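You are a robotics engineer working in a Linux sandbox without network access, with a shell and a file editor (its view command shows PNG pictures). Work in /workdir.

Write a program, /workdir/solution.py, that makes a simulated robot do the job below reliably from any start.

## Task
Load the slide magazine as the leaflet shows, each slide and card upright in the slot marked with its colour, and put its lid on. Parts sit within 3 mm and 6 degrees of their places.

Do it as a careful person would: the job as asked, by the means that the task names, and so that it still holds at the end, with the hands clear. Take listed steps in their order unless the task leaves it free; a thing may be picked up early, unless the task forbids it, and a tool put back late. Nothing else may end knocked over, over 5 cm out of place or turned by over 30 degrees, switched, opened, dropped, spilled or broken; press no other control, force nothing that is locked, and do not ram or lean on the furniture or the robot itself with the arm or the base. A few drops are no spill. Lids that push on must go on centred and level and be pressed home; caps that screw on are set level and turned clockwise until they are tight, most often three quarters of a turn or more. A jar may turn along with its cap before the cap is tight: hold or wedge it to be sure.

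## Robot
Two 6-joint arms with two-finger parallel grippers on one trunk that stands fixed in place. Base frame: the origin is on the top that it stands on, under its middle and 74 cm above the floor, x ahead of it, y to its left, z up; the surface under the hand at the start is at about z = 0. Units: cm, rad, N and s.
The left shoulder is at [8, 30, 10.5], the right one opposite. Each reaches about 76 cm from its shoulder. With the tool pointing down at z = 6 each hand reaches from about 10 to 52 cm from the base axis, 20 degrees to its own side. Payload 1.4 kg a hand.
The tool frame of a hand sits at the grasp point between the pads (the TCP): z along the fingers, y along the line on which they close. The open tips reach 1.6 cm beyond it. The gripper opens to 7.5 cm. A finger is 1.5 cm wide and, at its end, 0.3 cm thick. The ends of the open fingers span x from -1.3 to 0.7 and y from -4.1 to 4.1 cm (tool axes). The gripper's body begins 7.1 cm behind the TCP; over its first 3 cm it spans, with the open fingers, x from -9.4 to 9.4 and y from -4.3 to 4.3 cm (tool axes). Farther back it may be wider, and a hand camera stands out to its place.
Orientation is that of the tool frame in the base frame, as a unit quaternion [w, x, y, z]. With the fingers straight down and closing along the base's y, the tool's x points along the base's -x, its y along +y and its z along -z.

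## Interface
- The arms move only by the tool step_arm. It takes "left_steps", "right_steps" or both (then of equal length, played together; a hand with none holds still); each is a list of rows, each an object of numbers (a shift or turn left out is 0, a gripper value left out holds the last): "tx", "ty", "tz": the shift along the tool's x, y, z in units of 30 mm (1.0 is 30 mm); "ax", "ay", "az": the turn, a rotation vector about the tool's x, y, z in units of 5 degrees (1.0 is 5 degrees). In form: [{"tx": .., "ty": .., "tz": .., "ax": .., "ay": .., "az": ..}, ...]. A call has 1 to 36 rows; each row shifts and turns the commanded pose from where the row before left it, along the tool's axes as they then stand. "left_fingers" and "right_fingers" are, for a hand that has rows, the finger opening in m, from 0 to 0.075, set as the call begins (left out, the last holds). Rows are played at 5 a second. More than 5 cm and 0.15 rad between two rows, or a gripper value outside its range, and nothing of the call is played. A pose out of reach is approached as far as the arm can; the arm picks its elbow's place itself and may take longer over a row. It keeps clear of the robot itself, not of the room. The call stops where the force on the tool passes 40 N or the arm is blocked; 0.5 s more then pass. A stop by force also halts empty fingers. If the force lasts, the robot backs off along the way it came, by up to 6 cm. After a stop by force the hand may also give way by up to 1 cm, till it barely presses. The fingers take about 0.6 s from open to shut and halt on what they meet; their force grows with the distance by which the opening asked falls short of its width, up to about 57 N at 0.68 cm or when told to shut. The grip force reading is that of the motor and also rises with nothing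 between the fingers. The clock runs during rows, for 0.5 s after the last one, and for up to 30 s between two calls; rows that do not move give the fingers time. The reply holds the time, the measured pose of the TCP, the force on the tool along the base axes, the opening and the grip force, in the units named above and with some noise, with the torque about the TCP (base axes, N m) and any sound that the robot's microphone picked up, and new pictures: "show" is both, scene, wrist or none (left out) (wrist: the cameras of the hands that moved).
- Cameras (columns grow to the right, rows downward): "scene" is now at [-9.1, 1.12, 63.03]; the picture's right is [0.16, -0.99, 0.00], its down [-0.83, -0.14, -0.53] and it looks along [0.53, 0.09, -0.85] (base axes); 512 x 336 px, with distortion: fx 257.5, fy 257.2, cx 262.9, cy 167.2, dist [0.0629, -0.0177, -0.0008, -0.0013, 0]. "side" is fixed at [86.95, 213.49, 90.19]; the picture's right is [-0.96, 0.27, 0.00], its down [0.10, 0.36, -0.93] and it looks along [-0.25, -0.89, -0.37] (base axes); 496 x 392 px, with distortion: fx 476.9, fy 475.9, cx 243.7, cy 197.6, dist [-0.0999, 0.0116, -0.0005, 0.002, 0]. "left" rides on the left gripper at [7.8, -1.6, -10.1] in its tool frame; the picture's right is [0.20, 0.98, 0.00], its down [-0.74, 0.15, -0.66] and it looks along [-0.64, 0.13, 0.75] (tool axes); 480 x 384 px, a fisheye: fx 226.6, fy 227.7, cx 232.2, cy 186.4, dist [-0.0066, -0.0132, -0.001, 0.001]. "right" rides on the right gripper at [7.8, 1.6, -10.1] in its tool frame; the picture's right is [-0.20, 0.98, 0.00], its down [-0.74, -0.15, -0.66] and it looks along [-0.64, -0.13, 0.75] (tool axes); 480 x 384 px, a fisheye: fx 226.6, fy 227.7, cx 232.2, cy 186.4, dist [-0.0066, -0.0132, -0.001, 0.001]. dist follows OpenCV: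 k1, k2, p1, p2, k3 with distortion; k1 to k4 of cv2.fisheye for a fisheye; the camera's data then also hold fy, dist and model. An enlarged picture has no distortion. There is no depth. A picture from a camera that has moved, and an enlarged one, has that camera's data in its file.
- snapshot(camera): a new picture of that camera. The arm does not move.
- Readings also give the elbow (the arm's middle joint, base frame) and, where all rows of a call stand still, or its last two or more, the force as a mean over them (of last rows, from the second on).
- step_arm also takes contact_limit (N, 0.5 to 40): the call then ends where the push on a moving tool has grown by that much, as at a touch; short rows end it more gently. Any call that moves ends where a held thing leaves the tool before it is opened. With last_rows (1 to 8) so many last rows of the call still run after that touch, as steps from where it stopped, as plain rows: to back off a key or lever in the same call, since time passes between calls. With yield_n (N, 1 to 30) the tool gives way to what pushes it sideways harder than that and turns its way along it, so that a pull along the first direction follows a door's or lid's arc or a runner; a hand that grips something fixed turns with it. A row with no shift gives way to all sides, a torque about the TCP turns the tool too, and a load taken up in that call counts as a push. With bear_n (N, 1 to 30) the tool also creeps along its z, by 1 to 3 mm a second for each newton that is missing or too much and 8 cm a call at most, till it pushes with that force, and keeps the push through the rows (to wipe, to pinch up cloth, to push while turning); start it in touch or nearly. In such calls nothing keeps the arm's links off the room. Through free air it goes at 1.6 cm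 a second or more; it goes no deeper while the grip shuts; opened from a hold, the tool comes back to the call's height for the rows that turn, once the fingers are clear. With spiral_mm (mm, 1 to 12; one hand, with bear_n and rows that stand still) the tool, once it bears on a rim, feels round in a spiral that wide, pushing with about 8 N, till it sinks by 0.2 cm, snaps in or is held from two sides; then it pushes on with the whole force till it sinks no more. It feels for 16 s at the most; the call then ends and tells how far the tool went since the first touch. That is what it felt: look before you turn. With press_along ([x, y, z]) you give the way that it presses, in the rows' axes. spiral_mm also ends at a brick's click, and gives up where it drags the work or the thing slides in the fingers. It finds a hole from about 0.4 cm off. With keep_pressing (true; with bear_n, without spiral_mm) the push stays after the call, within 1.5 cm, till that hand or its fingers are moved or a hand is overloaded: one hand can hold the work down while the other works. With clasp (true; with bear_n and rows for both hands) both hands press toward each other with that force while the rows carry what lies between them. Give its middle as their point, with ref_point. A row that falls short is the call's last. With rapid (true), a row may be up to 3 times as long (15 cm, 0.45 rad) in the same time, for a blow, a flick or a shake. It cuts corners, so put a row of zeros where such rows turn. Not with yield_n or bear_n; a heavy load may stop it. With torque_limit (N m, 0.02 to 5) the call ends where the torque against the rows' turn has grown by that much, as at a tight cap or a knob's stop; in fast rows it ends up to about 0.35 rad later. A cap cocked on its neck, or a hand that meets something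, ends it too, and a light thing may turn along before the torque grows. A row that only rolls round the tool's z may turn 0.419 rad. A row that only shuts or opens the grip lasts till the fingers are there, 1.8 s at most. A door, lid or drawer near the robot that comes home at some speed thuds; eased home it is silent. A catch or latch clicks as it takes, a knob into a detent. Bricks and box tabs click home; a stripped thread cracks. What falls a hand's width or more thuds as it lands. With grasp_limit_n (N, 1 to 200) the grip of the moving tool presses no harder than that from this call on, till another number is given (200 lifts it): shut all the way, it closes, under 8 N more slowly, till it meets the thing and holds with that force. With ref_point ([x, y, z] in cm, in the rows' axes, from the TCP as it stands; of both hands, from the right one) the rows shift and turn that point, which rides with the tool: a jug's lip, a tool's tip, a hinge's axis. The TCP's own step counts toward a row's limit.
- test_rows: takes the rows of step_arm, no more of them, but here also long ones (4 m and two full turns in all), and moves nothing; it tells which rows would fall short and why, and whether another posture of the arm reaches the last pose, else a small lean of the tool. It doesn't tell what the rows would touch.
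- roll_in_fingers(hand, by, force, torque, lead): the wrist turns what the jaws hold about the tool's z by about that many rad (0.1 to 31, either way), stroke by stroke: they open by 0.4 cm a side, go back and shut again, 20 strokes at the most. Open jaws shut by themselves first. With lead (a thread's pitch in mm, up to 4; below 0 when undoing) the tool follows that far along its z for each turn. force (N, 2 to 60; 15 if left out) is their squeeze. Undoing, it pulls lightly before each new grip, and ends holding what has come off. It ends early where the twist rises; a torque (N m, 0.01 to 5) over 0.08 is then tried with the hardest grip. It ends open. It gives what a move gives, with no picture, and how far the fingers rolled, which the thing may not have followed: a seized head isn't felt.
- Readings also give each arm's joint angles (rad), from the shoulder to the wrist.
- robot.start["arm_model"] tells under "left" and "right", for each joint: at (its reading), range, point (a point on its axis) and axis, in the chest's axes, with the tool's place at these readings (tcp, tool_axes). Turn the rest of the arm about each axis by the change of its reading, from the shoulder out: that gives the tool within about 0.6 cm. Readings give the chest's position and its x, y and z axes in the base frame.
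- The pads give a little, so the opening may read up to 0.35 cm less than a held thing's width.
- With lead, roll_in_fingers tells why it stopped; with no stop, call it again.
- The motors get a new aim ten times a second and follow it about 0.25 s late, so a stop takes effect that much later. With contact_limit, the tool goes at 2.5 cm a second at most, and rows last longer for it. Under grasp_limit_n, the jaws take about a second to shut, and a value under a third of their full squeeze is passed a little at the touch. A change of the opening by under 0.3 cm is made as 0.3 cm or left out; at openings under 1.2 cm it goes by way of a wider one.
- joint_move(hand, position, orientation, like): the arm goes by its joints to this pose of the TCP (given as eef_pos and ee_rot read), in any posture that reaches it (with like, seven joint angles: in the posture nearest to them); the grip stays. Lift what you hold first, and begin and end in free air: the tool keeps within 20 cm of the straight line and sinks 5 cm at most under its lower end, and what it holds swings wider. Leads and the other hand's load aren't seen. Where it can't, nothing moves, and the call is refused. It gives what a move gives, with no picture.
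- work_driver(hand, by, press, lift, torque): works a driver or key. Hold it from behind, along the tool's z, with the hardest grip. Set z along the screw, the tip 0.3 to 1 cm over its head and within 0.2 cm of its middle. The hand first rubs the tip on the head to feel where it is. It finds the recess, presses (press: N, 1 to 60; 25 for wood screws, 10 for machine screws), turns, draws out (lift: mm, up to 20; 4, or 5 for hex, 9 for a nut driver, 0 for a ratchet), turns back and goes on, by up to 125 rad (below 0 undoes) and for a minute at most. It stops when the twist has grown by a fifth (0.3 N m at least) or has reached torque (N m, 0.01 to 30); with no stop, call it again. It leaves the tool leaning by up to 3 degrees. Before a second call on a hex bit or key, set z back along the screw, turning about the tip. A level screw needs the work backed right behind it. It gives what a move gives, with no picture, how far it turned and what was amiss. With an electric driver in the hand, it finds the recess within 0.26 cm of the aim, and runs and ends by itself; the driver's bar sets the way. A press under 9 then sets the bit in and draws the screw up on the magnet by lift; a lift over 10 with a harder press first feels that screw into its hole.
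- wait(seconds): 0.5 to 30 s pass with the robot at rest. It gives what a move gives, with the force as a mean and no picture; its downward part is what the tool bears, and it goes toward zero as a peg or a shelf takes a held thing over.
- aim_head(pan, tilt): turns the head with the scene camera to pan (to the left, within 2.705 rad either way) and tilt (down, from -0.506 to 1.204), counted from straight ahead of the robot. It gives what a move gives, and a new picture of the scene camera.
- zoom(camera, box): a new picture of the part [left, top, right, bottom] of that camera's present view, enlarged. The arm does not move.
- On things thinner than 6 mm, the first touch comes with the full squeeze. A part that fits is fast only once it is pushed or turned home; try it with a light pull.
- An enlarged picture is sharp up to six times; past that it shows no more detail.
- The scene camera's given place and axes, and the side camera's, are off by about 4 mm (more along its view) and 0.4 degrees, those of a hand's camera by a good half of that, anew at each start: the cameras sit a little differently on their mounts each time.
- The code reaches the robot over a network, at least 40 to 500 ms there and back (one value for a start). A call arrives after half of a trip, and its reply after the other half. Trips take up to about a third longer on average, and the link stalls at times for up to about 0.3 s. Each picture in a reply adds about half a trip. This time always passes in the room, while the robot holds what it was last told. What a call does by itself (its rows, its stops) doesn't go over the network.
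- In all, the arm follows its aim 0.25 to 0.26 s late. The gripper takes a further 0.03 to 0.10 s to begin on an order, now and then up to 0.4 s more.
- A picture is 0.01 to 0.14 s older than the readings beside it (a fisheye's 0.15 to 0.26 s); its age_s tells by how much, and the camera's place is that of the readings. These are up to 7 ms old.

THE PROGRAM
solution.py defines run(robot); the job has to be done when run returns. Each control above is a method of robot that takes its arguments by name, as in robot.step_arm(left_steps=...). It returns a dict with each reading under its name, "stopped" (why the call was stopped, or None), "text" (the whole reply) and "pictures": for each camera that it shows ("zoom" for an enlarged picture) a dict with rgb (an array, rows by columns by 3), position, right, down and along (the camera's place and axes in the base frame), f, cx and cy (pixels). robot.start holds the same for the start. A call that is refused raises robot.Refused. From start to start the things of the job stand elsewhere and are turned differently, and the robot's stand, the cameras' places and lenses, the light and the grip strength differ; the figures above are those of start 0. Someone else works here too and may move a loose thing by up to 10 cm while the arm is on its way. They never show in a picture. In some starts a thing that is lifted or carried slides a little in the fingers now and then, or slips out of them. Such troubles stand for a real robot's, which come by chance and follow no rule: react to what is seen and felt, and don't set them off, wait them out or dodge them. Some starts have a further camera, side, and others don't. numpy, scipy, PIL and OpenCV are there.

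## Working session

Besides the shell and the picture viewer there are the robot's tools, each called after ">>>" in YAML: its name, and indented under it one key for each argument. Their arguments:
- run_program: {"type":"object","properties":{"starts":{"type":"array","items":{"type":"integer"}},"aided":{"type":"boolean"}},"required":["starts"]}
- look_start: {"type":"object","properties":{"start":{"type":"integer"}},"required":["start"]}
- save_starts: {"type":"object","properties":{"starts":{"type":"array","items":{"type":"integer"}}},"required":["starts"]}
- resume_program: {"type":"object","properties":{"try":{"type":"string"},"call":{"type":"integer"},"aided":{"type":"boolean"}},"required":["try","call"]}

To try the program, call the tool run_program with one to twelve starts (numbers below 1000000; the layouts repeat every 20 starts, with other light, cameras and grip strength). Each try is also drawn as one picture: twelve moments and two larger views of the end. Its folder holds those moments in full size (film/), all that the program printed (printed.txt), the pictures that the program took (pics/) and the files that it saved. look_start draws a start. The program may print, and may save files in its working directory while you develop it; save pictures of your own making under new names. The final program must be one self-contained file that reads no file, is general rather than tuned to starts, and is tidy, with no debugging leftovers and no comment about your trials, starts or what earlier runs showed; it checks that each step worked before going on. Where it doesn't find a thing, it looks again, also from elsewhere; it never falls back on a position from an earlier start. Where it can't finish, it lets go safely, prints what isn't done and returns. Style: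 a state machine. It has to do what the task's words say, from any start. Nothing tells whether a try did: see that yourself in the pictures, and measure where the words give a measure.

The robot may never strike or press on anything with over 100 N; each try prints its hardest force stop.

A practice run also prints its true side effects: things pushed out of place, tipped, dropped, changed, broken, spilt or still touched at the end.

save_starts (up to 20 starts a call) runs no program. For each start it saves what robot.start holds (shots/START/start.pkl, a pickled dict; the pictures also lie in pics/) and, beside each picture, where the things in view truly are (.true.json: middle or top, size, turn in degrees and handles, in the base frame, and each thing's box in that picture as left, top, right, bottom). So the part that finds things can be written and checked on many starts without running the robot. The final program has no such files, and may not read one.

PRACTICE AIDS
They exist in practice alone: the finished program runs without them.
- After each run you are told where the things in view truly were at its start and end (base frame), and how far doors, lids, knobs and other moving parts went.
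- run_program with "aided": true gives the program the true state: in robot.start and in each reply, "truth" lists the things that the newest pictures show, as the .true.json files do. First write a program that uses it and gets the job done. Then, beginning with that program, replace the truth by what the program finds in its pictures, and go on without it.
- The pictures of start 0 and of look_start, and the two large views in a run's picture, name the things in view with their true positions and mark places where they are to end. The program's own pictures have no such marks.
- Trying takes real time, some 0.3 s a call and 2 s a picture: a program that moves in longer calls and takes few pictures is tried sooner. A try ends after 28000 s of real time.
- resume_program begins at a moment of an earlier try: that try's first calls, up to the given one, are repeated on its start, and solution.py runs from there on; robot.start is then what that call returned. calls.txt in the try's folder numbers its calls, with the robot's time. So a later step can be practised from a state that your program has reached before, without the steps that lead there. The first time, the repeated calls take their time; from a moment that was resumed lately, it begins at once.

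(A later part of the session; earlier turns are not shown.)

```bash
cd /workdir/dev; cat p5_belief.py p6_arm.py
```

```text
# ---------------------------------------------------------------- what is known

FIT_NOISE = spread_of(0.025, 0.2)


class Belief:
    """One Kalman filter for the errors of the arms, the cameras and the things' poses."""

    def __init__(self):
        self.mean, self.cov, self.rows = np.zeros(0), np.zeros((0, 0)), {}

    def __getitem__(self, key):
        return self.mean[self.rows[key]]

    def renew(self, key, spread, keep=0.0):
        """Forgets all but a share of what is known under this key."""
        if key not in self.rows:
            self.rows[key] = np.arange(len(spread)) + len(self.mean)
            self.mean, self.cov = np.pad(self.mean, (0, len(spread))), np.pad(self.cov, (0, len(spread)))
        rows = self.rows[key]
        self.mean[rows] *= keep
        self.cov[rows] *= keep
        self.cov[:, rows] *= keep
        self.loosen(key, (1 - keep ** 2) * spread)

    def loosen(self, key, spread):
        self.cov[np.ix_(self.rows[key], self.rows[key])] += spread

    def expect(self, keys, predict):
        """A predicted pose, how it turns on each error, and its spread."""
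        T, H = predict(), np.zeros((6, len(self.mean)))
        for row in np.concatenate([self.rows[key] for key in keys]):
            self.mean[row] += 1e-4
            H[:, row] = untwist(inv(T) @ predict()) / 1e-4
            self.mean[row] -= 1e-4
        return T, H, H @ self.cov @ H.T + FIT_NOISE

    def learn(self, keys, predict, match):
        soften, before = np.linalg.inv(np.eye(6) + match.information @ FIT_NOISE), self.mean
        information, pull = soften @ match.information, soften @ match.pull
        for _ in range(3):
            T, H, _ = self.expect(keys, predict)
            away = untwist(inv(match.T) @ T) + H @ (before - self.mean)
            gain = self.cov @ H.T @ np.linalg.inv(np.eye(6) + information @ H @ self.cov @ H.T)
            self.mean = before + gain @ (pull - information @ away)
        self.cov -= gain @ information @ H @ self.cov
        self.cov = (self.cov + self.cov.T) / 2


class Thing:
    """A thing on the table or in a hand; its pose is kept in the frame of its holder."""

    def __init__(self, belief, name, shape, T, spread, holder=None):
        self.belief, self.name, self.shape = belief, name, shape
        self.put(T, spread, holder)

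    def put(self, T, spread, holder=None):
        self.base, self.holder = T, holder
        self.belief.renew(self, spread)

    @property
    def local(self):
        return self.base @ twist(self.belief[self])

    @property
    def T(self):
        return self.holder.T @ self.local if self.holder else self.local

    @property
    def keys(self):
        return [self] + (self.holder.keys if self.holder else [])

    def boxes(self):
        T = self.T
        return [box.at(T) for box in self.shape.boxes]

# ---------------------------------------------------------------- an arm

FRICTION_LAG = np.array([[-6, -16, -19, -13, -11, -9], [6, 14, 12, 11, 13, 10]]) / 1000
STICK_SLIP = np.array([2.0, 3.0, 3.5, 2.5, 2.5, 2.5]) / 1000
STIFFNESS = np.array([80, 85, 82, 15, 10, 10.0])
SWING, SHOULDER = np.eye(6)[:2]
ROW_UNITS = np.r_[[3.0] * 3, [np.radians(5)] * 3]
ARM_ERRORS = np.diag(np.r_[[0.025, 0.025, 0.025, 0.04, 0.03, 0.03], [0.3] * 3, [0.008] * 3, [3e-4, 3e-4, 1e-3],
                           [0.001, 0.001]] ** 2)
WOBBLE = np.diag(np.array([0.0015, 0.0012, 0.0012, 0.002, 0.002, 0.002]) ** 2)


class Trouble(Exception):
    """A step didn't work."""


class Arm:
    """Moves one arm along joint paths, making up for its friction and for the errors of its readings."""

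    def __init__(self, robot, hand, belief):
        self.robot, self.hand, self.belief = robot, hand, belief
        self.chain, self.wide = Chain(robot.start, hand), Picture(robot.start["pictures"][hand])
        self.keys = [(hand, "errors"), (hand, "wobble"), (hand, "fingers")]
        for key, spread in zip(self.keys, (ARM_ERRORS, WOBBLE, spread_of(0.25, 0.3))):
            belief.renew(key, spread)
        self.lag, self.way, self.held = FRICTION_LAG.copy(), np.zeros(6), None
        self.take(robot.start)
        self.aim, self.in_step, self.tuned = self.read, False, False

    @property
    def doubt(self):
        """About how far off its camera may be, in cm and in degrees."""
        return 0.5 if self.tuned else 2.5

    def find_fingers(self):
        """Learns from a picture at rest how the camera sits on the hand."""
        self.take(self.robot.wait(seconds=1))
        self.wide = Picture(self.robot.snapshot(camera=self.hand)["pictures"][self.hand])
        self.chain.camera = inv(self.chain.forward(self.read)) @ self.wide.T
        sight = self.keys, lambda: inv(self.lens)
        T, _, spread = self.belief.expect(*sight)
        match = Fitter(self.wide, fingers_shape(self.opening), T).find(spread)
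        if match.score > 0.5:
            self.belief.learn(*sight, match)

    def take(self, reply):
        self.reply, self.opening = reply, reply[self.hand + "_opening"]
        q = np.array(reply[self.hand + "_joint angles"])[JOINTS]
        off = reply[self.hand + "_eef_pos"] - self.chain.forward(q)[:3, 3]
        self.read = q + np.linalg.pinv(self.chain.jacobian(q)[:3], 0.05) @ off

    def offsets(self, q):
        """True less read joint angles: fixed errors, sag under the arm's weight, and play in the gears."""
        errors = self.belief[self.keys[0]]
        *joints, (tcp, _) = self.chain.frames(q)
        out = np.zeros(np.shape(q)) + errors[:6] + self.belief[self.keys[1]]
        for j, (p, _) in enumerate(joints):
            out[..., j + 1] += errors[12 + j] * (np.linalg.norm((tcp - p)[..., :2], axis=-1) - (30, 30, 8)[j])
        out[..., [0, 4]] += (errors[15:] - [0.0025, 0.0014]) * self.way[[0, 4]]
        return out

    @property
    def mount(self):
        """The true tool frame, in the one that the chain gives."""
        return self.chain.camera @ twist(self.belief[self.keys[0]][6:12]) @ inv(self.lens)

    @property
    def lens(self):
        """The camera in the true tool frame."""
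        return twist(self.belief[self.keys[2]]) @ self.chain.camera

    @property
    def q(self):
        return self.read + self.offsets(self.read)

    @property
    def T(self):
        return self.chain.forward(self.q) @ self.mount

    @property
    def eye(self):
        return self.T @ self.lens

    def solve(self, T):
        """True joint angles for these poses of the tool, and their room to the limits."""
        q, room = self.chain.inverse(T @ inv(self.mount))
        return q, np.where(room > -0.3, self.room(q), room)

    def room(self, q):
        return self.chain.room(q - self.offsets(q))

    def raised(self, T, least, most):
        """The pose T raised by most, or by as much as the arm can reach."""
        heights = np.arange(max(most, least + 0.1), least, -0.5)
        room = self.solve(np.array([shift(0, 0, height) @ T for height in heights]))[1]
        return shift(0, 0, heights[room > 0.07].max(initial=least)) @ T

    def line(self, *poses, step=0.5):
        """The joint path along straight lines from where the tool is through these poses."""
        out = [self.T]
        for T in poses:
            A, (cm, rad) = out[-1], apart(out[-1], T)
            out += [between(A, T, s) for s in np.linspace(0, 1, 2 + int(max(cm, 25 * rad) / step))[1:]]
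        return self.solve(np.array(out))[0]

    def sync(self):
        """Sets the commanded pose, which a stop leaves unknown, to where the arm is."""
        self.aim = np.clip(self.read, self.chain.limits[:, 0] + 0.03, self.chain.limits[:, 1] - 0.03)
        T = self.chain.forward(self.aim)
        quaternion = np.roll(Rotation.from_matrix(T[:3, :3]).as_quat(), 1)
        self.take(self.robot.joint_move(hand=self.hand, position=T[:3, 3].tolist(), orientation=quaternion.tolist()))
        self.belief.renew(self.keys[1], WOBBLE)
        self.in_step = True

    def rows(self, path, speed):
        """Commanded joint angles, row by row, along a path of true ones."""
        path = np.where(np.ptp(path, axis=0) > 1e-6, path - self.offsets(path), self.read)
        poses = self.chain.forward(path)
        steps = np.array([apart(A, B) for A, B in zip(poses, poses[1:])]) * [1, 27]
        along = np.r_[0, np.cumsum(np.maximum(steps.max(1), 25 * np.abs(np.diff(path, axis=0)).max(1)) + 1e-9)]
        count = int(np.ceil(along[-1] / speed))
        if count > 2:
            paces = np.minimum(1, (np.minimum(np.arange(count + 2), np.arange(count + 2)[::-1]) + 1) / 2.6)
        else:
            paces = np.ones(count)
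        at = np.cumsum(paces) / paces.sum() * along[-1]
        wanted = np.stack([np.interp(at, along, path[:, j]) for j in range(6)], 1)
        lag, last, aims = self.aim - self.read, self.read, []
        lag = np.where(np.abs(wanted - last).max(0) < 0.001, np.clip(lag, *0.5 * self.lag), lag)
        for q in wanted:
            change = np.where(np.abs(q - last) < 0.001, 0, q - last)
            lag = np.where(change > 0, np.maximum(lag, self.lag[1]), lag)
            lag = np.where(change < 0, np.minimum(lag, self.lag[0]), lag)
            lag = np.where(np.abs(q - self.read) > 0.012, np.clip(lag, *self.lag), lag)
            self.way, last = np.clip(self.way + change / 0.003, -1, 1), last + change
            aims.append(last + lag)
        return aims + aims[-1:] * 2

    def play(self, wanted, **options):
        """Sends the rows that take the commanded pose through these joint angles."""
        aims = [self.aim]
        for aim in np.clip(wanted, self.chain.limits[:, 0] + 0.005, self.chain.limits[:, 1] - 0.005):
            cm, rad = apart(self.chain.forward(aims[-1]), self.chain.forward(aim))
            aims += list(np.linspace(aims[-1], aim, 2 + int(max(cm / 4.7, rad / 0.14)))[1:])
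        aims = aims[1:]
        for first in range(0, len(aims), 36):
            poses = self.chain.forward(np.array([self.aim, *aims[first:first + 36]]))
            rows = [dict(zip(("tx", "ty", "tz", "ax", "ay", "az"), (untwist(inv(A) @ B) / ROW_UNITS).tolist()))
                    for A, B in zip(poses, poses[1:])]
            self.take(self.robot.step_arm(**{self.hand + "_steps": rows}, **options))
            self.aim = aims[first:first + 36][-1]
            if self.reply["stopped"]:
                self.aim, self.in_step = self.read, False
                raise Trouble(f"the {self.hand} arm was stopped: {self.reply['stopped']}")

    def follow(self, path, speed=3.0, opening=None, **options):
        """Follows a path of true joint angles at speed cm a row."""
        before = self.read
        if opening is not None:
            options[self.hand + "_fingers"] = opening / 100
        self.play(self.rows(path, speed), **options)
        moved = self.read - before
        self.belief.renew(self.keys[1], WOBBLE, keep=0.97 * np.exp(-np.abs(moved).max() / 0.4))
        for side, sign in enumerate((-1, 1)):
            surprise = np.clip(self.aim - self.read - self.lag[side], -0.004, 0.004)
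            self.lag[side] += 0.3 * surprise * (sign * moved > 0.02) * (self.way == sign)

    def go(self, *poses, speed=1.0, **options):
        self.follow(self.line(*poses), speed, **options)

    def nudge(self, T, point, speed=0.5, **options):
        """Moves toward the pose T with as few joints as will do, for each one that breaks loose adds an error."""
        q = self.q
        J = self.chain.jacobian(q)
        J[:3] += np.cross(J[3:].T, apply(self.T, point) - self.chain.forward(q)[:3, 3]).T
        J /= np.array([0.08, 0.08, 0.2, 0.02, 0.02, 0.025])[:, None]
        want, choices = J @ (self.solve(T)[0] - q), []
        for used in grid(*[[0, 1]] * 6)[1:]:
            change = np.linalg.lstsq(J * used, want, rcond=None)[0]
            cost = ((J @ change - want) ** 2).sum() + ((J * used * STICK_SLIP) ** 2).sum()
            choices.append((cost + 9 * (self.chain.room(self.read + change) < 0.02), change))
        self.follow(np.linspace(q, q + min(choices, key=lambda o: o[0])[1], 4), speed, **options)

    def lever(self, q, point):
        """How far a point of the tool is from the shoulder, seen from above."""
        return np.hypot(*(apply(self.chain.forward(q) @ self.mount, point) - self.chain.frames(q)[0][0])[:2])

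    def dip(self, point, down):
        """Lowers a point of the tool by the shoulder alone: friction holds the other joints, so it keeps its course."""
        self.follow(np.linspace(self.q, self.q + SHOULDER * down / self.lever(self.q, point), 4), 0.3)

    def stalled(self):
        """Whether the shoulder trails its command by more than friction makes it."""
        return self.aim[1] - self.read[1] > 0.033

    def push(self, force):
        """Bears down with the fingertips, by commanding each joint as far on as it gives under that force."""
        J, tool = self.chain.jacobian(self.read), self.chain.forward(self.read)[:3, 2]
        give = -force * (J[:3] + np.cross(J[3:].T, TIP * tool).T)[2] / 100 / STIFFNESS
        self.play([*np.linspace(self.aim, self.read + give, 4)[1:], self.read + give])
        self.belief.renew(self.keys[1], 4 * WOBBLE)

    def miss(self, T, point):
        """How far the tool is from the pose T, in cm at a point of it; height and tilt count for less."""
        away = turn_of(self.T[:3, :3] @ T[:3, :3].T)
        return np.linalg.norm(np.r_[(apply(self.T, point) - apply(T, point)) * [1, 1, 0.35], 2.5 * away])

    def settle(self, T, point, within, tries=5):
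        for _ in range(tries):
            if self.miss(T, point) > within:
                self.nudge(T, point)

    def grip(self, opening, rows=3, **options):
        self.play([self.aim] * rows, **{self.hand + "_fingers": opening / 100}, **options)

    def let_go(self, opening):
        self.held = None
        self.grip(min(opening, 7.5))

    def picture(self, points=None):
        """A picture of the hand's camera: enlarged to show these points, or else the whole view."""
        if points is None:
            picture = Picture(self.robot.snapshot(camera=self.hand)["pictures"][self.hand])
        else:
            box = self.wide.frame(apply(inv(self.eye), points))
            picture = Picture(self.robot.zoom(camera=self.hand, box=box)["pictures"]["zoom"])
        read = self.chain.inverse(picture.T @ inv(self.chain.camera))[0]
        if np.abs(read - self.read).max() < 0.05:
            self.read = read
        return picture

    def boxes(self):
        """What of the hand may hide things from its camera."""
        T, gap = self.T, self.opening / 2
        boxes = [Box.spanning((x, side * gap, z), (0.75, side * (gap + thick), -7)) for side in (-1, 1)
                 for x, thick, z in ((-0.6, 0.3, 1.5), (-1.4, 0.5, 0.3), (-2.6, 0.8, -1.3), (-4.5, 1.5, -3.2))]
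        return [box.at(T) for box in boxes + [Box.spanning((-9.4, -4.3, -11), (1.4, 4.3, -6.6))]]

    def balls(self, q, opening=None):
        """Centres and radii of the balls that fill the arm: with what it holds, or else at the given opening."""
        hand = self.chain.hand_balls(self.opening if opening is None else opening)
        if self.held and opening is None:
            filling = self.held.shape.filling()
            hand = np.vstack([hand, np.c_[apply(self.held.local, filling[:, :3]), filling[:, 3]]])
        return self.chain.balls(q, np.c_[apply(self.mount, hand[:, :3]), hand[:, 3]])


class Head:
    """The scene camera."""

    keys, doubt = ["head"], 0.4

    def __init__(self, robot, belief):
        self.robot, self.belief = robot, belief
        self.wide = Picture(robot.start["pictures"]["scene"])
        belief.renew("head", spread_of([0.4, 0.4, 0.7], 0.4))

    @property
    def eye(self):
        return self.wide.T @ twist(self.belief["head"])

    def aim(self, pan, tilt):
        reply = self.robot.aim_head(pan=float(np.clip(pan, -2.6, 2.6)), tilt=float(np.clip(tilt, 0, 1.2)))
        self.wide = Picture(reply["pictures"]["scene"])
        self.belief.loosen("head", spread_of(0.02, 0.05))

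    def picture(self, points=None):
        """The whole view as the head turned, or one enlarged to show these points; it turns to them if it has to."""
        if points is None:
            return self.wide
        if not self.wide.inside(self.wide.project(points), 8).all():
            x, y, z = points.mean(0) - self.eye[:3, 3]
            self.aim(np.arctan2(y, x), np.arctan2(-z, np.hypot(x, y)))
        box = self.wide.frame(apply(inv(self.eye), points))
        return Picture(self.robot.zoom(camera="scene", box=box)["pictures"]["zoom"])
```

```bash
cd /workdir/dev; cat p7_cell.py p8_plan.py
```

```text
# ---------------------------------------------------------------- the work place

STANDING = spread_of([1.2, 1.2, 0.01], [0.03, 0.03, 6])
JOSTLED = spread_of([0.08, 0.08, 0], [0, 0, 0.4])
IN_GROOVE = carried(spread_of([0.25, 0.03, 0.02], [1.5, 0.3, 0.4]), shift(0, 0, 2))
CRUISE = 7.8
PARKED, LOOKOUT = np.array([[0.0, -0.45, 1.35, 0.9, np.pi / 2, 0.0], [0.0, -0.2, 1.6, 1.42, np.pi / 2, 0.0]])
POST = [Box.spanning((-5.2, -5.2, 0), (5.2, 5.2, 5.5)), Box(pose(turn([0, -0.2, 0]), (-6, 0, 32)), (2.6, 2.6, 33))]


class Cell:
    """The robot and the things round it: looking at them, and moving between them."""

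    def __init__(self, robot):
        self.robot, self.belief, self.things, self.leaflet = robot, Belief(), [], None
        self.head, self.overview = Head(robot, self.belief), None
        self.arms = [Arm(robot, hand, self.belief) for hand in ("left", "right")]

    def other(self, arm):
        return self.arms[1 - self.arms.index(arm)]

    def hiding(self, viewer, shown):
        """The boxes, in the camera's frame, that may hide the things to be shown."""
        boxes = [box for thing in self.things if thing not in shown for box in thing.boxes()]
        back = inv(viewer.eye)
        return [box.at(back).grown(-0.02) for box in boxes + (viewer.boxes() if viewer in self.arms else [])]

    def outline(self, thing):
        """The shape to look for, and the things in it; a rack counts with its slides."""
        slides = [other for other in self.things if other.holder is thing and thing.name == "rack"]
        return loaded(thing.shape, [(s.name, s.local) for s in slides]) if slides else thing.shape, [thing] + slides

    def see(self, viewer, picture, thing, least, doubt=None):
        """Learns from a picture where a thing is, which may have moved within doubt; tells whether it was there."""
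        sight = viewer.keys + thing.keys, lambda: inv(viewer.eye) @ thing.T
        (T, _, spread), (shape, shown) = self.belief.expect(*sight), self.outline(thing)
        fitter = Fitter(picture, shape, T, self.hiding(viewer, shown))
        match = fitter.find(spread)
        away = untwist(inv(T) @ match.T)
        unlikely = away @ np.linalg.solve(spread, away) > 30
        if doubt is not None:
            moved = fitter.find(spread + doubt)
            if moved.score > least and moved.merit > match.merit + (-0.05 if unlikely else 0.08):
                self.belief.loosen(thing, 9 * doubt)
                match = moved
        if match.score > least:
            self.belief.learn(*sight, match)
        return match.score > least

    def on_table(self, points):
        """Whether the first view of the table showed its top at these points."""
        uv = self.overview.project(points * [1, 1, 0])
        shades = self.overview.sample(uv) / self.overview.cast() / TOP
        return self.overview.inside(uv).all() and (np.ptp(shades, axis=1) < 0.22 * shades.mean(1)).all()

    def obstacles(self, arm, things):
        boxes = POST + [Box(shift(*other.chain.foot), (4.2, 4.2, 7)) for other in self.arms]
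        boxes += [box for thing in things if thing.holder is not arm for box in thing.boxes()]
        if self.leaflet:
            wall = Box.spanning((-90, 33, 0), (90, 60, 120)).at(self.leaflet.T)
            boxes += [box.grown(0.8) for box in self.leaflet.boxes()] + [wall]
        return boxes

    def clearance(self, arm, q, things=(), floor=0.0, opening=None, alone=False):
        """The least gap (cm) round the arm at these joint angles; the upper arm's foot is left out."""
        centres, radii = arm.balls(q, opening)
        own, own_radii = centres[..., :5, :], radii[:5]
        centres, radii = centres[..., 2:, :], radii[2:]
        gaps = centres[..., 2] - floor
        low, high = centres.reshape(-1, 3).min(0) - 9, centres.reshape(-1, 3).max(0) + 9
        for box in self.obstacles(arm, things):
            corners = box.corners()
            if (corners.max(0) > low).all() and (corners.min(0) < high).all():
                gaps = np.minimum(gaps, box.distance(centres))
        other = self.other(arm)
        for centre, radius in zip(*[part[:18] for part in other.balls(PARKED if alone else other.q)]):
            gaps = np.minimum(gaps, np.linalg.norm(centres - centre, axis=-1) - radius - 3)
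        inner = np.linalg.norm(centres[..., 11:, None, :] - own[..., None, :, :], axis=-1) - own_radii - 1
        gaps[..., 11:] = np.minimum(gaps[..., 11:], inner.min(-1))
        return (gaps - radii).min(-1)

    def free(self, arm, T):
        q, room = arm.solve(T)
        return room > 0.05 and self.clearance(arm, q, self.things) > 0.3

    def route(self, arm, goal, opening):
        """A short joint path to the goal that keeps, where it can, above all that stands on the table."""
        start, random = arm.q, np.random.default_rng(0)

        def gaps(path):
            return np.array([25 * arm.room(path), self.clearance(arm, path, self.things, opening=opening),
                             self.clearance(arm, path, floor=CRUISE, opening=opening)])

        def judge(vias):
            way = np.array([start, *vias, goal])
            path = np.vstack([np.linspace(a, b, 2 + int(np.abs(b - a).max() / 0.05))[:-1] for a, b in zip(way, way[1:])]
                             + [goal])
            away = np.abs(path[:, None] - [start, goal]).max(-1)
            wanted = np.minimum(1.2, (ends[:, None] - 0.3 + np.multiply.outer([5, 6, 3], away)).min(-1))
            lack = np.maximum(wanted - gaps(path), 0).max(1)
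            return lack @ [5, 5, 1] + 2 * np.linalg.norm(np.diff(way, axis=0), axis=1).sum(), lack, vias, path

        ends = gaps(np.array([start, goal]))
        cost, lack, vias, path = judge(np.linspace(start, goal, 5)[[1, 3]])
        for attempt in range(400):
            if not lack.any():
                break
            aside = random.normal(size=6) * [0.2, 0.4, 0.5, 0.6, 0.4, 0.2] - np.array([0, 0.5, 0, 0.2, 0, 0]) * (attempt % 2)
            trial = judge(vias + np.outer(random.choice([0, 1, 1], 2), aside) * random.uniform(0.2, 1) ** 2)
            if trial[0] < cost:
                cost, lack, vias, path = trial
        if lack[:2].max() > 0.6 or ends[:2, 1].min() < -0.5:
            raise Trouble(f"the {arm.hand} arm finds no free way")
        return path

    def travel(self, arm, goal, opening=None):
        if not arm.in_step:
            arm.sync()
        arm.follow(self.route(arm, goal, opening), opening=opening)

    def park(self, arm):
        if np.abs(PARKED - arm.q).max() > 0.2:
            self.travel(arm, PARKED)

    def lookouts(self):
        """Brings one camera after another to a view of the table."""
        for pan in (0, 0.7, -0.7):
            self.head.aim(pan, 1.0)
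            yield self.head
        for arm in self.arms:
            for swing in (-0.9, 0, 0.9):
                if self.clearance(arm, LOOKOUT + swing * SWING, self.things) > 3:
                    self.travel(arm, LOOKOUT + swing * SWING)
                    yield arm
            self.park(arm)

    def seek(self, shape, avoid, margin=2.5, yaw=6):
        """Looks for a thing from one place after another: gives its pose, a close picture and that camera's pose."""
        for viewer in self.lookouts():
            picture, eye, leads = viewer.picture(), viewer.eye, []
            spread = spread_of([1.5, 1.5, viewer.doubt], [viewer.doubt, viewer.doubt, yaw])
            for T in sweep(picture, eye, shape, 6, margin):
                if all(thing.boxes()[0].distance(T[:3, 3] + UP) > 1 for thing in avoid):
                    match = Fitter(picture, shape, inv(eye) @ T).find(spread, keep=1, tries=1000)
                    leads.append((match.merit, levelled(eye @ match.T)))
            for _, T in sorted(leads, key=lambda lead: -lead[0])[:3]:
                close = viewer.picture(apply(T, shape.corners() * 1.15))
                ways = [Fitter(close, shape, inv(viewer.eye) @ T @ F).find(spread) for F in (np.eye(4), HALF_TURN)]
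                best = max(ways, key=lambda m: m.merit)
                if best.score > 0.45 and best.colour > 0.4:
                    T = levelled(viewer.eye @ best.T)
                    for arm in self.arms:
                        self.park(arm)
                    return T, close, T @ inv(best.T)
        return None, None, None

# ---------------------------------------------------------------- parts, grips and plans

PADS = shift(0, 0, 1)
TILTS = np.radians(np.arange(-45, 76, 5))


class Grip:
    """A way to hold a part: the fingertips reach down to the level low, tilted about the line that they close on."""

    def __init__(self, yaw, tilt, along, low, width, opening, force, cost):
        R = turn([0, tilt, 0]) @ np.diag([1.0, -1, -1])
        self.T = flat(0, 0, yaw) @ pose(R, (along, 0, low + 0.65 * abs(np.sin(tilt))) - R @ (0.08, 0, TIP))
        self.width, self.opening, self.force, self.cost = width, opening, force, cost + (tilt - 0.2) ** 2

    def spread(self, cm, degrees):
        """The spread of a held part's pose that goes with this spread between the pads."""
        return carried(spread_of(cm, degrees), inv(self.T @ PADS))


def families(yaw, *rest):
    """Two families of grips, with the camera on either side; those of one family differ only in their tilt."""
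    return [[Grip(yaw + side, tilt, *rest) for tilt in TILTS] for side in (0, np.pi)]


class Part(Thing):
    """A thing that goes to its seat on the magazine. Heights are those of its foot above the seat."""

    done, tries = False, 0

    @property
    def title(self):
        return self.name if self.name in ("lid", "card") else self.name + " slide"

    def rise(self, T):
        """How far it has to be lifted from the pose T to pass over everything."""
        return CRUISE + 0.4 - apply(T, self.shape.corners())[:, 2].min()


class Slide(Part):
    foot, clear, mouth, free, aside = np.array([0, 0, -SLIDE[2]]), 3.6, 1.9, 0.9, -0.6
    seated = carried(spread_of([0.06, 0.03, 0.03], [1.2, 0.5, 0.5]), shift(0, 0, 1.6))

    def __init__(self, belief, k, *place):
        super().__init__(belief, ORDER[k], slide_shape(ORDER[k]), *place)
        self.seat = slot(k)

    def sequels(self, way, ways):
        """The ways in which it can be taken on from the table: it only stands between fingers on its faces."""
        return [way] if way.grips[0].width < 1 else []

    def grips(self):
        force, cost = (3, 6) if self.name == "card" else (15, 3)
        return (families(0, 0, 1.4, 0.3, 2.4, 30, 0) + families(0, 1.5, 1.4, 0.3, 2.4, 30, 0.4)
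                + families(np.pi / 2, 0, 1.3, 5.0, 7.0, force, cost))


class Lid(Part):
    foot, clear, mouth, free, aside, seat = np.zeros(3), 5.5, 1.0, 0.35, 0.0, LID_SEAT
    seated = spread_of([0.04, 0.04, 0.3], [1.5, 2, 0.4])

    def sequels(self, way, ways):
        return ways

    def grips(self):
        return families(np.pi / 2, 0, 5.85, 1.16, 4.0, 50, 0) + families(0, 0, 5.85, 4.8, 7.5, 50, 0.6)


class Plan:
    """An arm takes a part by a grip to a seat, in the frame of a base or else on the table; then another plan may follow."""

    def __init__(self, arm, part, grip, base, seat, cost):
        self.arm, self.part, self.grip, self.base, self.seat = arm, part, grip, base, seat
        self.cost, self.then = cost, None

    def taking(self, height=0.0):
        return shift(0, 0, height) @ self.part.T @ self.grip.T

    def placing(self, height=0.0, aside=0.0):
        held = inv(self.part.local) if self.part.holder is self.arm else self.grip.T
        return (self.base.T if self.base else np.eye(4)) @ shift(0, aside, height) @ self.seat @ held

    def foot(self):
        """The held part's foot, in the tool frame."""
        return apply(self.part.local, self.part.foot)

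    def offset(self):
        """Where the held part's foot is from its place, along the seat's axes."""
        return apply(inv(self.placing() @ self.part.local) @ self.part.T, self.part.foot) - self.part.foot

    def hover(self):
        """The tool's pose from which a dip takes the part's foot through the mouth of its seat."""
        arm = self.arm
        q = arm.solve(self.placing(self.part.mouth))[0]
        return arm.chain.forward(q - SHOULDER * max(0.018, 0.5 / arm.lever(q, self.foot()))) @ arm.mount

    def lower(self, goal):
        """Lowers the held part to this height in a few dips, unless the arm stalls."""
        arm, mouth = self.arm, self.part.mouth
        lever = arm.lever(arm.q, self.foot())
        for _ in range(5):
            height = self.offset()[2]
            if height < goal + 0.25:
                break
            if height > mouth or lever > 28:
                arm.dip(self.foot(), height - max(goal, min(mouth - 0.01 * lever, height - 0.02 * lever)))
            else:
                arm.nudge(self.placing(max(goal, height - 0.5)), self.foot(), 0.15)
            if arm.stalled():
                break

    def holds(self):
        return -0.2 < self.arm.opening - self.grip.width + 0.1 * (self.grip.width > 1) < 0.15


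class Way:
    """What it costs one arm to handle a part with each grip of a family."""

    def __init__(self, cell, part, arm, grips):
        self.cell, self.part, self.arm, self.grips = cell, part, arm, grips
        self.others = [thing for thing in cell.things if thing is not part]
        self.seats, magazine = (part.seat, part.seat @ HALF_TURN), cell.magazine.T
        far = max(0, np.linalg.norm(magazine[:3, 3] - arm.chain.foot) - 40) / 10
        self.seating = np.array([self.effort(magazine @ seat, (part.free + 0.5, part.clear), grips[0].width)
                                 for seat in self.seats]) + far + 0.5 * (not arm.tuned)

    def effort(self, T, heights, opening):
        """How hard it is to hold the part at these heights over the pose T, and to lift it over everything."""
        held = np.array([grip.T for grip in self.grips])
        q, room = self.arm.solve(np.array([shift(0, 0, height) @ T @ held for height in (*heights, self.part.rise(T))]))
        gap, reached = np.full(room.shape, -1.0), room > 0
        if reached.any():
            gap[reached] = self.cell.clearance(self.arm, q[reached], self.others, opening=opening, alone=True)
        barred = (room < 0.02) | (gap < -0.4) if self.arm.held else (room < 0.06) | (gap < 0)
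        cost = np.where(barred, np.inf, 0.05 / np.maximum(room, 0.01) + 0.3 / np.maximum(gap + 0.2, 0.05))
        return cost[:-1].max(0) + np.minimum(0.3 * cost[-1], 1.5)

    def taking(self, T):
        return self.effort(T, (0, 3.0), self.grips[0].opening) + [grip.cost for grip in self.grips]

    def holding(self, plan):
        """No cost for the grip that a plan has the part in, and no way to the others."""
        return np.array([0 if plan.arm is self.arm and np.allclose(grip.T, plan.grip.T) else np.inf for grip in self.grips])

    def onward(self, costs):
        """The best plan to the part's seat, where each grip has cost this much so far."""
        total = self.seating + costs
        seat, grip = np.unravel_index(total.argmin(), total.shape)
        return Plan(self.arm, self.part, self.grips[grip], self.cell.magazine, self.seats[seat], total.min())

    def stopovers(self, costs):
        """Plans that stand the part on the bare table, in easy reach."""
        chain, boxes = self.arm.chain, self.cell.obstacles(self.arm, self.others)
        half = self.part.shape.boxes[0].half[:2] + 2
        footprint = grid(*np.outer(half, np.linspace(-1, 1, 5)), [0])
        for reach, swing, yaw in grid([24, 30, 36, 42], chain.side * np.arange(-0.8, 1.1, 0.2), np.arange(8) * np.pi / 4):
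            spot = flat(*apply(flat(*chain.foot[:2], swing), (reach, 0, 0))[:2], swing + yaw, -self.part.foot[2])
            points = apply(spot, footprint) * [1, 1, 0]
            if all(box.distance(points).min() > 1 for box in boxes) and self.cell.on_table(points):
                total = costs + self.taking(spot)
                if total.min() < np.inf:
                    yield Plan(self.arm, self.part, self.grips[total.argmin()], None, spot, total.min())


def best_plan(cell, part, plan=None, final=True):
    """The best plan for a part, from where it stands or from the grip of a plan; if not final, just to the table."""
    ways = [Way(cell, part, arm, grips) for arm in cell.arms for grips in part.grips()]
    starts = {way: way.holding(plan) if plan else way.taking(part.T) for way in ways}
    plans = [way.onward(starts[way]) for way in ways if final]
    if all(plan.cost == np.inf for plan in plans):
        for way in ways:
            sequels = [sequel for sequel in part.sequels(way, ways) if sequel.seating.min() < np.inf]
            for stop in way.stopovers(starts[way]) if starts[way].min() < np.inf and (sequels or not final) else ():
                if final:
                    stop.then = min((sequel.onward(sequel.taking(stop.seat)) for sequel in sequels), key=lambda p: p.cost)
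                    stop.cost += stop.then.cost
                plans.append(stop)
    plans = [plan for plan in plans if plan.cost < np.inf]
    if not plans:
        raise Trouble(f"the {part.title} can't be brought to its place")
    return min(plans, key=lambda plan: plan.cost)
```

```bash
cd /workdir/dev; cat p9_job.py; cat devlog.py; cat held.py; cat b.sh; cat ed.py
```

```text
# ---------------------------------------------------------------- the job

ASKEW = spread_of([0.15, 0, 0.6], [0, 5, 0])
LEANING = carried(spread_of([0.1, 0.15, 0.02], [5, 0.2, 2]), shift(0, 0, SLIDE[2]))
MOST_TROUBLES, MOST_TRIES = 20, 12


class Job(Cell):
    """Each state does one step, checks it, and returns the next state."""

    def __init__(self, robot):
        super().__init__(robot)
        self.magazine, self.lid, self.parts, self.plan, self.troubles = None, None, [], None, 0

    def run(self):
        state = self.start
        while state:
            try:
                state = state()
            except (Trouble, self.robot.Refused) as trouble:
                print("Trouble:", trouble)
                self.troubles += 1
                state = self.recover if self.troubles < MOST_TROUBLES + 3 else self.report

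    # ---- looks

    def see_magazine(self, arm):
        self.belief.loosen(self.magazine, JOSTLED)
        picture = arm.picture(apply(self.magazine.T, grid([-5.2, 5.2], [-7, 7], [DECK])))
        if not self.see(arm, picture, self.magazine, 0.45, STANDING):
            raise Trouble("the magazine isn't where it was")

    def see_held(self):
        plan, arm, part = self.plan, self.plan.arm, self.plan.part
        if not plan.holds():
            raise Trouble(f"the {part.title} has left the fingers")
        picture = arm.picture(apply(part.T, part.shape.boxes[0].grown(0.9).corners()))
        return self.see(arm, picture, part, 0.4, plan.grip.spread([0.4, 0, 0.4], [0, 8, 0]))

    def see_part(self, margin):
        """Looks at the part to be taken, and at what it stands in; tells how far from its known place it was."""
        arm, part = self.plan.arm, self.plan.part
        base, before = part.holder or part, inv(arm.T) @ part.T
        self.belief.loosen(base, JOSTLED)
        picture = arm.picture(apply(part.T, part.shape.boxes[0].grown(margin).corners()))
        if not self.see(arm, picture, base, 0.35, STANDING) or part.holder and not self.see(arm, picture, part, 0.3):
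            raise Trouble(f"the {part.title} isn't where it was")
        return apart(before, inv(arm.T) @ part.T)[0]

    def find(self, kind, name, shape, **options):
        T, close, eye = self.seek(shape, self.things, **options)
        if T is None:
            raise Trouble(f"the {name} isn't in sight")
        self.things.append(kind(self.belief, name, shape, T, STANDING))
        return self.things[-1], close, inv(eye) @ T

    # ---- states

    def start(self):
        for arm in self.arms:
            arm.find_fingers()
        return self.survey

    def survey(self):
        """Finds the things on the table, and tells the slides apart by their colours."""
        self.things, self.parts, misfits, seats = [], [], [], []
        for arm in self.arms:
            self.park(arm)
        self.head.aim(0, 1.0)
        self.overview = self.head.wide
        self.leaflet = self.find(Thing, "leaflet", leaflet_shape(), margin=0)[0]
        self.magazine = self.find(Thing, "magazine", magazine_shape())[0]
        for _ in range(2):
            rack, close, T = self.find(Thing, "rack", loaded(rack_shape(), [("slide", seat) for seat in SEATS]))
            hiding = [box.at(T).grown(-0.03) for box in rack.shape.boxes]
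            misfits += [colour_misfits(close, T @ seat, hiding) for seat in SEATS]
            seats += [(seat, IN_GROOVE, rack) for seat in SEATS]
            rack.shape = rack_shape()
        self.lid = self.find(Lid, "lid", lid_shape(), yaw=25)[0]
        costs = np.array(misfits)[:, [list(PALETTE).index(name) for name in ORDER]]
        slides = [Slide(self.belief, k, *seats[i]) for k, i in zip(*linear_sum_assignment(costs.T))]
        self.things, self.parts = self.things[1:] + slides, slides + [self.lid]
        return self.choose

    def choose(self):
        """Plans for the next part in the leaflet's order."""
        part = next((part for part in self.parts if not part.done), None)
        held = any(arm.held for arm in self.arms)
        if not held and (not part or self.troubles >= MOST_TROUBLES):
            return self.finish
        self.plan = best_plan(self, part, self.plan if held else None, self.troubles < MOST_TROUBLES)
        self.park(self.other(self.plan.arm))
        return self.carry if held else self.approach if self.plan.arm.tuned else self.tune

    def tune(self):
        """Learns the errors of an arm's readings from views of the magazine."""
        plan = self.plan.then or self.plan
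        for height, aside in ((7.5, -3), (6, 2)):
            self.travel(plan.arm, plan.arm.solve(plan.arm.raised(plan.placing(0, aside), 4, height))[0], plan.grip.opening)
            self.see_magazine(plan.arm)
        self.plan.arm.tuned = True
        return self.choose

    def approach(self):
        plan, arm = self.plan, self.plan.arm
        self.travel(arm, arm.solve(plan.taking(3.3))[0], plan.grip.opening)
        if self.see_part(4.0) > 1.5:
            return self.choose
        arm.go(plan.taking(1.6), plan.taking())
        return self.grasp

    def grasp(self):
        plan, arm, part, grip = self.plan, self.plan.arm, self.plan.part, self.plan.grip
        if self.see_part(1.8) > 1.0:
            raise Trouble(f"the {part.title} has moved")
        arm.settle(plan.taking(), (0, 0, TIP), 0.15, 3)
        arm.grip(0, 6, grasp_limit_n=grip.force)
        if not plan.holds():
            raise Trouble(f"the fingers missed the {part.title}")
        off = untwist(inv(arm.T @ PADS) @ plan.taking() @ PADS) * [1, 0, 1, 0, 1, 0]
        part.put(PADS @ twist(off) @ inv(grip.T @ PADS), grip.spread([0.1, 0.01, 0.08], [0.3, 0.8, 0.3]), arm)
        arm.held = part
        arm.go(shift(0, 0, 2) @ arm.T, arm.raised(arm.T, 2.5, part.rise(part.T)), speed=1.5)
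        self.see_held()
        return self.carry

    def carry(self):
        plan, arm, part = self.plan, self.plan.arm, self.plan.part
        over = plan.placing(0, part.aside)
        self.travel(arm, arm.solve(arm.raised(over, part.clear, part.rise(over @ part.local)))[0])
        self.see_held()
        if not plan.base:
            return self.set_down
        before = inv(arm.T) @ self.magazine.T
        self.see_magazine(arm)
        return self.choose if apart(before, inv(arm.T) @ self.magazine.T)[0] > 1.5 else self.align

    def align(self):
        plan, arm, part = self.plan, self.plan.arm, self.plan.part
        arm.go(plan.placing(part.clear, part.aside), plan.hover())
        self.see_held()
        self.see_magazine(arm)
        arm.settle(plan.hover(), plan.foot(), 0.1)
        return self.insert

    def insert(self):
        """Lowers the part into the mouth of its seat; where it catches, lifts it for a fresh look."""
        plan, arm, part = self.plan, self.plan.arm, self.plan.part
        plan.lower(part.free)
        self.see_held()
        self.see_magazine(arm)
        _, aside, height = plan.offset()
        if height < part.free + 0.45 and abs(aside) < 0.35:
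            return self.press if part is self.lid else self.release
        part.tries += 1
        if part.tries % 4 == 0:
            raise Trouble(f"the {part.title} doesn't go in")
        arm.go(shift(0, 0, part.clear - height) @ arm.T)
        return self.align

    def press(self):
        for force in (4, 10, 18, 25, 10, 0):
            self.plan.arm.push(force)
        return self.release

    def release(self):
        """Lets go, and backs off to where the camera sees the part aslant."""
        plan, arm, part = self.plan, self.plan.arm, self.plan.part
        arm.let_go(plan.grip.width + 0.6)
        part.put(plan.seat, part.seated, self.magazine)
        above, side = shift(0, 0, 2.8) @ arm.T, np.sign((inv(part.T) @ arm.eye)[1, 3]) * part.T[:3, 1]
        views = [shift(*cm * side) @ above for cm in (3, -6)]
        arm.go(above, next((T for T in views if self.free(arm, T)), above), speed=1.5)
        return self.inspect

    def inspect(self):
        plan, arm, part = self.plan, self.plan.arm, self.plan.part
        self.see_magazine(arm)
        self.see(arm, arm.picture(apply(part.T, part.shape.boxes[0].grown(0.9).corners())), part, 0.3, ASKEW)
        part.done = True
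        return self.choose

    def set_down(self):
        """Stands the part on the table; a slide stays between the fingers while the hand tilts to its next grip."""
        plan, arm, part = self.plan, self.plan.arm, self.plan.part
        arm.go(plan.placing(3), plan.placing(1.2))
        plan.lower(-0.4)
        self.see_held()
        T = levelled(part.T, -part.foot[2])
        arm.let_go(plan.grip.width + 0.6)
        part.put(T, JOSTLED + LEANING * (part is not self.lid))
        if plan.then and part is not self.lid:
            self.plan = plan.then
            arm.go(self.plan.taking())
            return self.grasp
        arm.go(shift(0, 0, 3) @ arm.T)
        return self.choose

    def recover(self):
        """Lifts the hand off the work and clears the view."""
        if not self.plan:
            return self.survey if self.troubles < 3 else self.report
        plan, arm, part = self.plan, self.plan.arm, self.plan.part
        if not arm.in_step:
            arm.sync()
        if arm.held and not plan.holds():
            part.put(part.T, STANDING)
            arm.held = None
        if not arm.held and arm.opening < plan.grip.width + 0.4:
            arm.let_go(plan.grip.width + 0.6)
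        lowest = apply(part.T, part.foot)[2] if arm.held else arm.T[2, 3] - TIP
        if lowest < CRUISE:
            arm.go(arm.raised(arm.T, 1, CRUISE + 1 - lowest))
        for arm in self.arms:
            self.park(arm)
        return self.search

    def search(self):
        """Checks the things that stand on the table, and finds those again that have been moved."""
        for thing in self.things:
            shape = self.outline(thing)[0]
            if not thing.holder and not self.see(self.head, self.head.picture(apply(thing.T, 1.2 * shape.corners())),
                                                 thing, 0.4, STANDING):
                T = self.seek(shape, [other for other in self.things if not other.holder and other is not thing], yaw=15)[0]
                if T is None:
                    raise Trouble(f"the {thing.name} isn't in sight")
                thing.put(T, STANDING)
        return self.choose

    def finish(self):
        for arm in self.arms:
            self.park(arm)
        return self.report

    def report(self):
        missing = [part.title for part in self.parts if not part.done] if self.parts else ["all the parts"]
        print("Not in place: " + ", ".join(missing) if missing else "The magazine is loaded and its lid is on.")


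def run(robot):
    Job(robot).run()


# ---- dev logging
import pickle as _pickle, os as _os, traceback as _tb, io as _io
np.set_printoptions(suppress=True,linewidth=170)
_D=dict(n=0,clock=0,truth=None,fits=[],k=0)
def _log(*a):
    with open('log.txt','a') as f: print(f"[{_D['n']} {_D['clock']:.0f}s]",*a,file=f)
def _vec(T): return np.round(np.r_[T[:3,3],np.degrees(turn_of(T[:3,:3]))],2)
def _mr(v): return np.round(np.array(v)*1000).astype(int)
class _Rec:
    def __init__(s,robot): s._r=robot;s.start=robot.start;s.Refused=robot.Refused
    def __getattr__(s,name):
        f=getattr(s._r,name)
        def call(**kw):
            try: r=f(**kw)
            except s.Refused as e: _log('REFUSED',name,e);raise
            _D['n']+=1;_D['clock']=r.get('clock',_D['clock'])
            if r.get('truth'): _D['truth']=r['truth']
            if r.get('stopped'): _log('STOPPED',name,r['stopped'])
            t=[l for l in (r.get('text') or '').split('\n') if 'sound' in l or 'heard' in l]
            if t: _log('SOUND',t)
            _D['last']=r
            return r
        return call
class _P(_pickle.Pickler):
    def persistent_id(s,o):
        if isinstance(o,_Rec): return 'robot'
        if isinstance(o,type) and globals().get(o.__name__) is o and o.__module__==Job.__module__: return o.__name__
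class _U(_pickle.Unpickler):
    def persistent_load(s,k): return _D['robot'] if k=='robot' else globals()[k]
def _dump(o,f):
    def red(x): return (_new,(type(x),),x.__dict__)
    with open(f,'wb') as h: _P(h).dump(o)
_print=print
def print(*a,**k):
    if 'file' not in k: _log('PRINT',*a)
    _print(*a,**k)
_see=Cell.see;_find=Fitter.find
def _s(self,viewer,picture,thing,*a,**kw):
    _D['ctx']=(self,viewer,thing)
    try: return _see(self,viewer,picture,thing,*a,**kw)
    finally: _D['ctx']=None
Cell.see=_s
def _f(F,S,*a,**kw):
    t=time.process_time();m=_find(F,S,*a,**kw)
    if not _D.get('ctx'): return m
    self,viewer,thing=_D['ctx'];_D['k']+=1;w='W' if getattr(F,'used',0) else ' ';F.used=1;d=untwist(inv(F.T)@m.T)
    _log(f"  #{_D['k']} {w} {thing.name:8s} s={m.score:.2f} c={m.colour:.2f} n={F.pieces(m.T)[0][:,12].sum():.0f} d={_vec(inv(F.T)@m.T)} sd={np.round(np.sqrt(np.diag(S))[:3],2)} x2={d@np.linalg.solve(S,d):.0f}")
    _os.makedirs('fits',exist_ok=True);kids=self.outline(thing)[1][1:]
    np.savez(f"fits/{_D['k']:04d}",n=_D['n'],name=thing.name,T=F.T,S=S,fit=m.T,score=m.score,eye=viewer.eye,held=thing.holder is viewer,
        kids=[o.name for o in kids],kidT=[o.local for o in kids],hide=np.array([np.r_[b.T.ravel(),b.half] for b in F.hiding]))
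    return m
Fitter.find=_f
_nudge=Arm.nudge
def _n(self,T,point,*a,**kw):
    e=lambda:np.round(np.r_[apply(self.T,point)-apply(T,point),np.degrees(turn_of(self.T[:3,:3]@T[:3,:3].T))],2)
    b,q,l=e(),self.read,self.aim-self.read;r=_nudge(self,T,point,*a,**kw)
    _log('    nudge',b,'->',e(),_mr(self.read-q),'lag',_mr(l),_mr(self.aim-self.read),self.reply.get(self.hand+'_ft_force'));return r
Arm.nudge=_n
_pic=Arm.picture
def _p(self,*a):
    T=self.T;r=_pic(self,*a);d=self.T[:3,3]-T[:3,3]
    if np.abs(d).max()>.12: _log('    creep',np.round(d,2))
    return r
Arm.picture=_p
_dip=Arm.dip
def _d(self,point,down):
    j=_D['job'];p=j.plan;e=lambda:np.round(np.r_[p.offset(),_vec(inv(p.placing()@p.part.local)@p.part.T)[3:]],2)
    b,q,l=e(),self.read,self.aim-self.read;r=_dip(self,point,down)
    _log(f'    dip {down:.2f}',b,'->',e(),_mr(self.read-q),'lag',_mr(l),_mr(self.aim-self.read),_mr(self.lag[:,1]),self.reply.get(self.hand+'_ft_force'));return r
Arm.dip=_d
def _state(name):
    f=getattr(Job,name)
    def g(self,*a,**kw):
        p=self.plan;info=''
        if p:
            info=f'{p.arm.hand} {p.part.name} op={p.arm.opening}'
            if name=='approach': info+=f' grip={_vec(p.grip.T)} cost={p.cost:.2f} q={np.round(p.arm.solve(p.taking())[0],2)}'
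            if p.part.holder is p.arm or p.part.holder is p.base: info+=f' off={_vec(inv((p.base.T if p.base else np.eye(4))@p.seat)@p.part.T)}'
        if name=='choose' and p and p.part.done: info+=' DONE'
        _log(name.upper(),info)
        if name=='choose' and _D.get('save',True):
            for o in [self.head.wide,self.overview]+[a.wide for a in self.arms]: o.blurs={}
            for a_ in self.arms: a_.reply={k:v for k,v in a_.reply.items() if k!='pictures'}
            _os.makedirs('cp',exist_ok=True);_dump(self,f"cp/{_D['n']}.pkl")
        if name in _HOOKS: 
            r=_HOOKS[name](self)
            if r is not None: return r or None
        return f(self,*a,**kw)
    setattr(Job,name,g)
_HOOKS={};_RESUME=None
for _s in STATES if 'STATES' in globals() else 'survey choose tune approach grasp carry align insert release recover relocate inspect search press finish regrasp set_down give_up'.split():
    if hasattr(Job,_s): _state(_s)
def run(robot):
    r=_D['robot']=_Rec(robot);t=time.process_time()
    try:
        if _RESUME:
            job=_U(open(_RESUME,'rb')).load();_D['n']=int(_RESUME.split('/')[-1][:-4]);Job.start=lambda self:self.choose
        else: job=Job(r)
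        _D['job']=job;job.run()
    except Exception: _log(_tb.format_exc());print(_tb.format_exc()[-600:])
    _log('END cpu',time.process_time()-t)
_route=Cell.route
def _r(self,arm,goal,opening):
    t=time.process_time();p=_route(self,arm,goal,opening);t=time.process_time()-t
    _log(f'    route {t:.1f}s len {np.linalg.norm(np.diff(p,axis=0),axis=1).sum():.2f}/{np.linalg.norm(p[0]-p[-1]):.2f} floor {self.clearance(arm,p,floor=CRUISE,opening=opening)[[0,-1]].round(1)} {self.clearance(arm,p,floor=CRUISE,opening=opening).min():.1f} things {self.clearance(arm,p,self.things,opening=opening).min():.1f}')
    return p
Cell.route=_r
"""held-slide fits: false alarms and detection of simulated slips"""
from fv import *
def cases():
    out=[]
    for r,last in (('20:8',999),('20:2',15),('15:8',999),('15:2',999))+tuple((a,9999) for a in os.environ.get('MORE','').split()):
        d=rdir(r);seen_=set()
        for f in sorted(glob.glob(d+'/fits/*.npz')):
            k=int(f[-8:-4]);z=np.load(f)
            if k>last or r=='15:2' and 14<k<24 or not z['held'] or str(z['name'])=='lid' or int(z['n']) in seen_: continue
            seen_.add(int(z['n']))
            if abs(inv(z['T'])[1,3])>3: continue
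            out.append((r,k))
    return out
def decide(F,S,W):
    m=F.find(S);away=untwist(inv(F.T)@m.T);unl=away@np.linalg.solve(S,away)>30
    w=F.find(S+W,int(os.environ.get('KEEP',3)),int(os.environ.get('TRIES',2400)))
    if os.environ.get('TWO'): w=Fitter(F.picture,F.shape,w.T,F.hiding).find(S+W*float(os.environ['TWO']))
    return m,w,unl
def one(c):
    r,k=c;z=fit(rdir(r),k);F=z['F'];S=z['S'];ref=F.refine(F.T,S).T;rng=np.random.default_rng(k);P=shift(0,0,2.1)
    W=carried(spread_of([.4,0,.4],[0,float(os.environ.get('ROT',8)),0]),inv(P));res=[]
    for t in range(3):
        slip=np.eye(4) if t==0 else P@twist(np.r_[rng.normal()*.3,0,rng.normal()*.4,0,np.radians(rng.normal()*4),0])@inv(P)
        T=ref@inv(slip);m,w,unl=decide(Fitter(F.picture,F.shape,T,F.hiding),S,W)
        e=lambda X:np.r_[(apply(inv(ref)@X,(0,0,-2.5))-(0,0,-2.5))[[0,2]],np.degrees(turn_of((inv(ref)@X)[:3,:3])[1])]
        res.append(np.r_[t,m.score,m.colour,w.score,w.colour,unl,e(m.T),e(w.T)])
    return res
if __name__=='__main__':
    from multiprocessing import Pool
    cs=cases();t=time.time()
    with Pool(2) as p: R=np.array(p.map(one,cs))
    pickle.dump((cs,R),open('/tmp/held.pkl','wb'))
    bad=lambda e:(np.abs(e)>[.2,.35,2.5]).any(-1)
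    gain=R[...,3]+R[...,4]-R[...,1]-R[...,2];bm,bw=bad(R[...,6:9]),bad(R[...,9:12])
    print(len(cs),'cases',round(time.time()-t),'s; still: wide off',bw[:,0].sum(),'gains',np.sort(gain[:,0][bw[:,0]]).round(2)[-8:])
    for th in (0,.04,.08,.12):
        use=gain>np.where(R[...,5]>0,-.05,th);b=np.where(use,bw,bm)
        print(th,'false',b[:,0].sum(),'slips: narrow off',bm[:,1:].sum(),'left off',b[:,1:].sum(),'of which wide off',(b&bw)[:,1:].sum())
#!/bin/bash
cd /workdir/dev; cat p[0-9]*.py devlog.py "$@" > ../solution.py
def sub(p,*pairs):
    s=open(p).read()
    for a,b in pairs:
        assert s.count(a)==1,(p,a,s.count(a));s=s.replace(a,b)
    open(p,'w').write(s)
def cut(p,a,b,new):
    s=open(p).read();i=s.index(a);j=s.index(b,i) if b else len(s);open(p,'w').write(s[:i]+new+s[j:])
```

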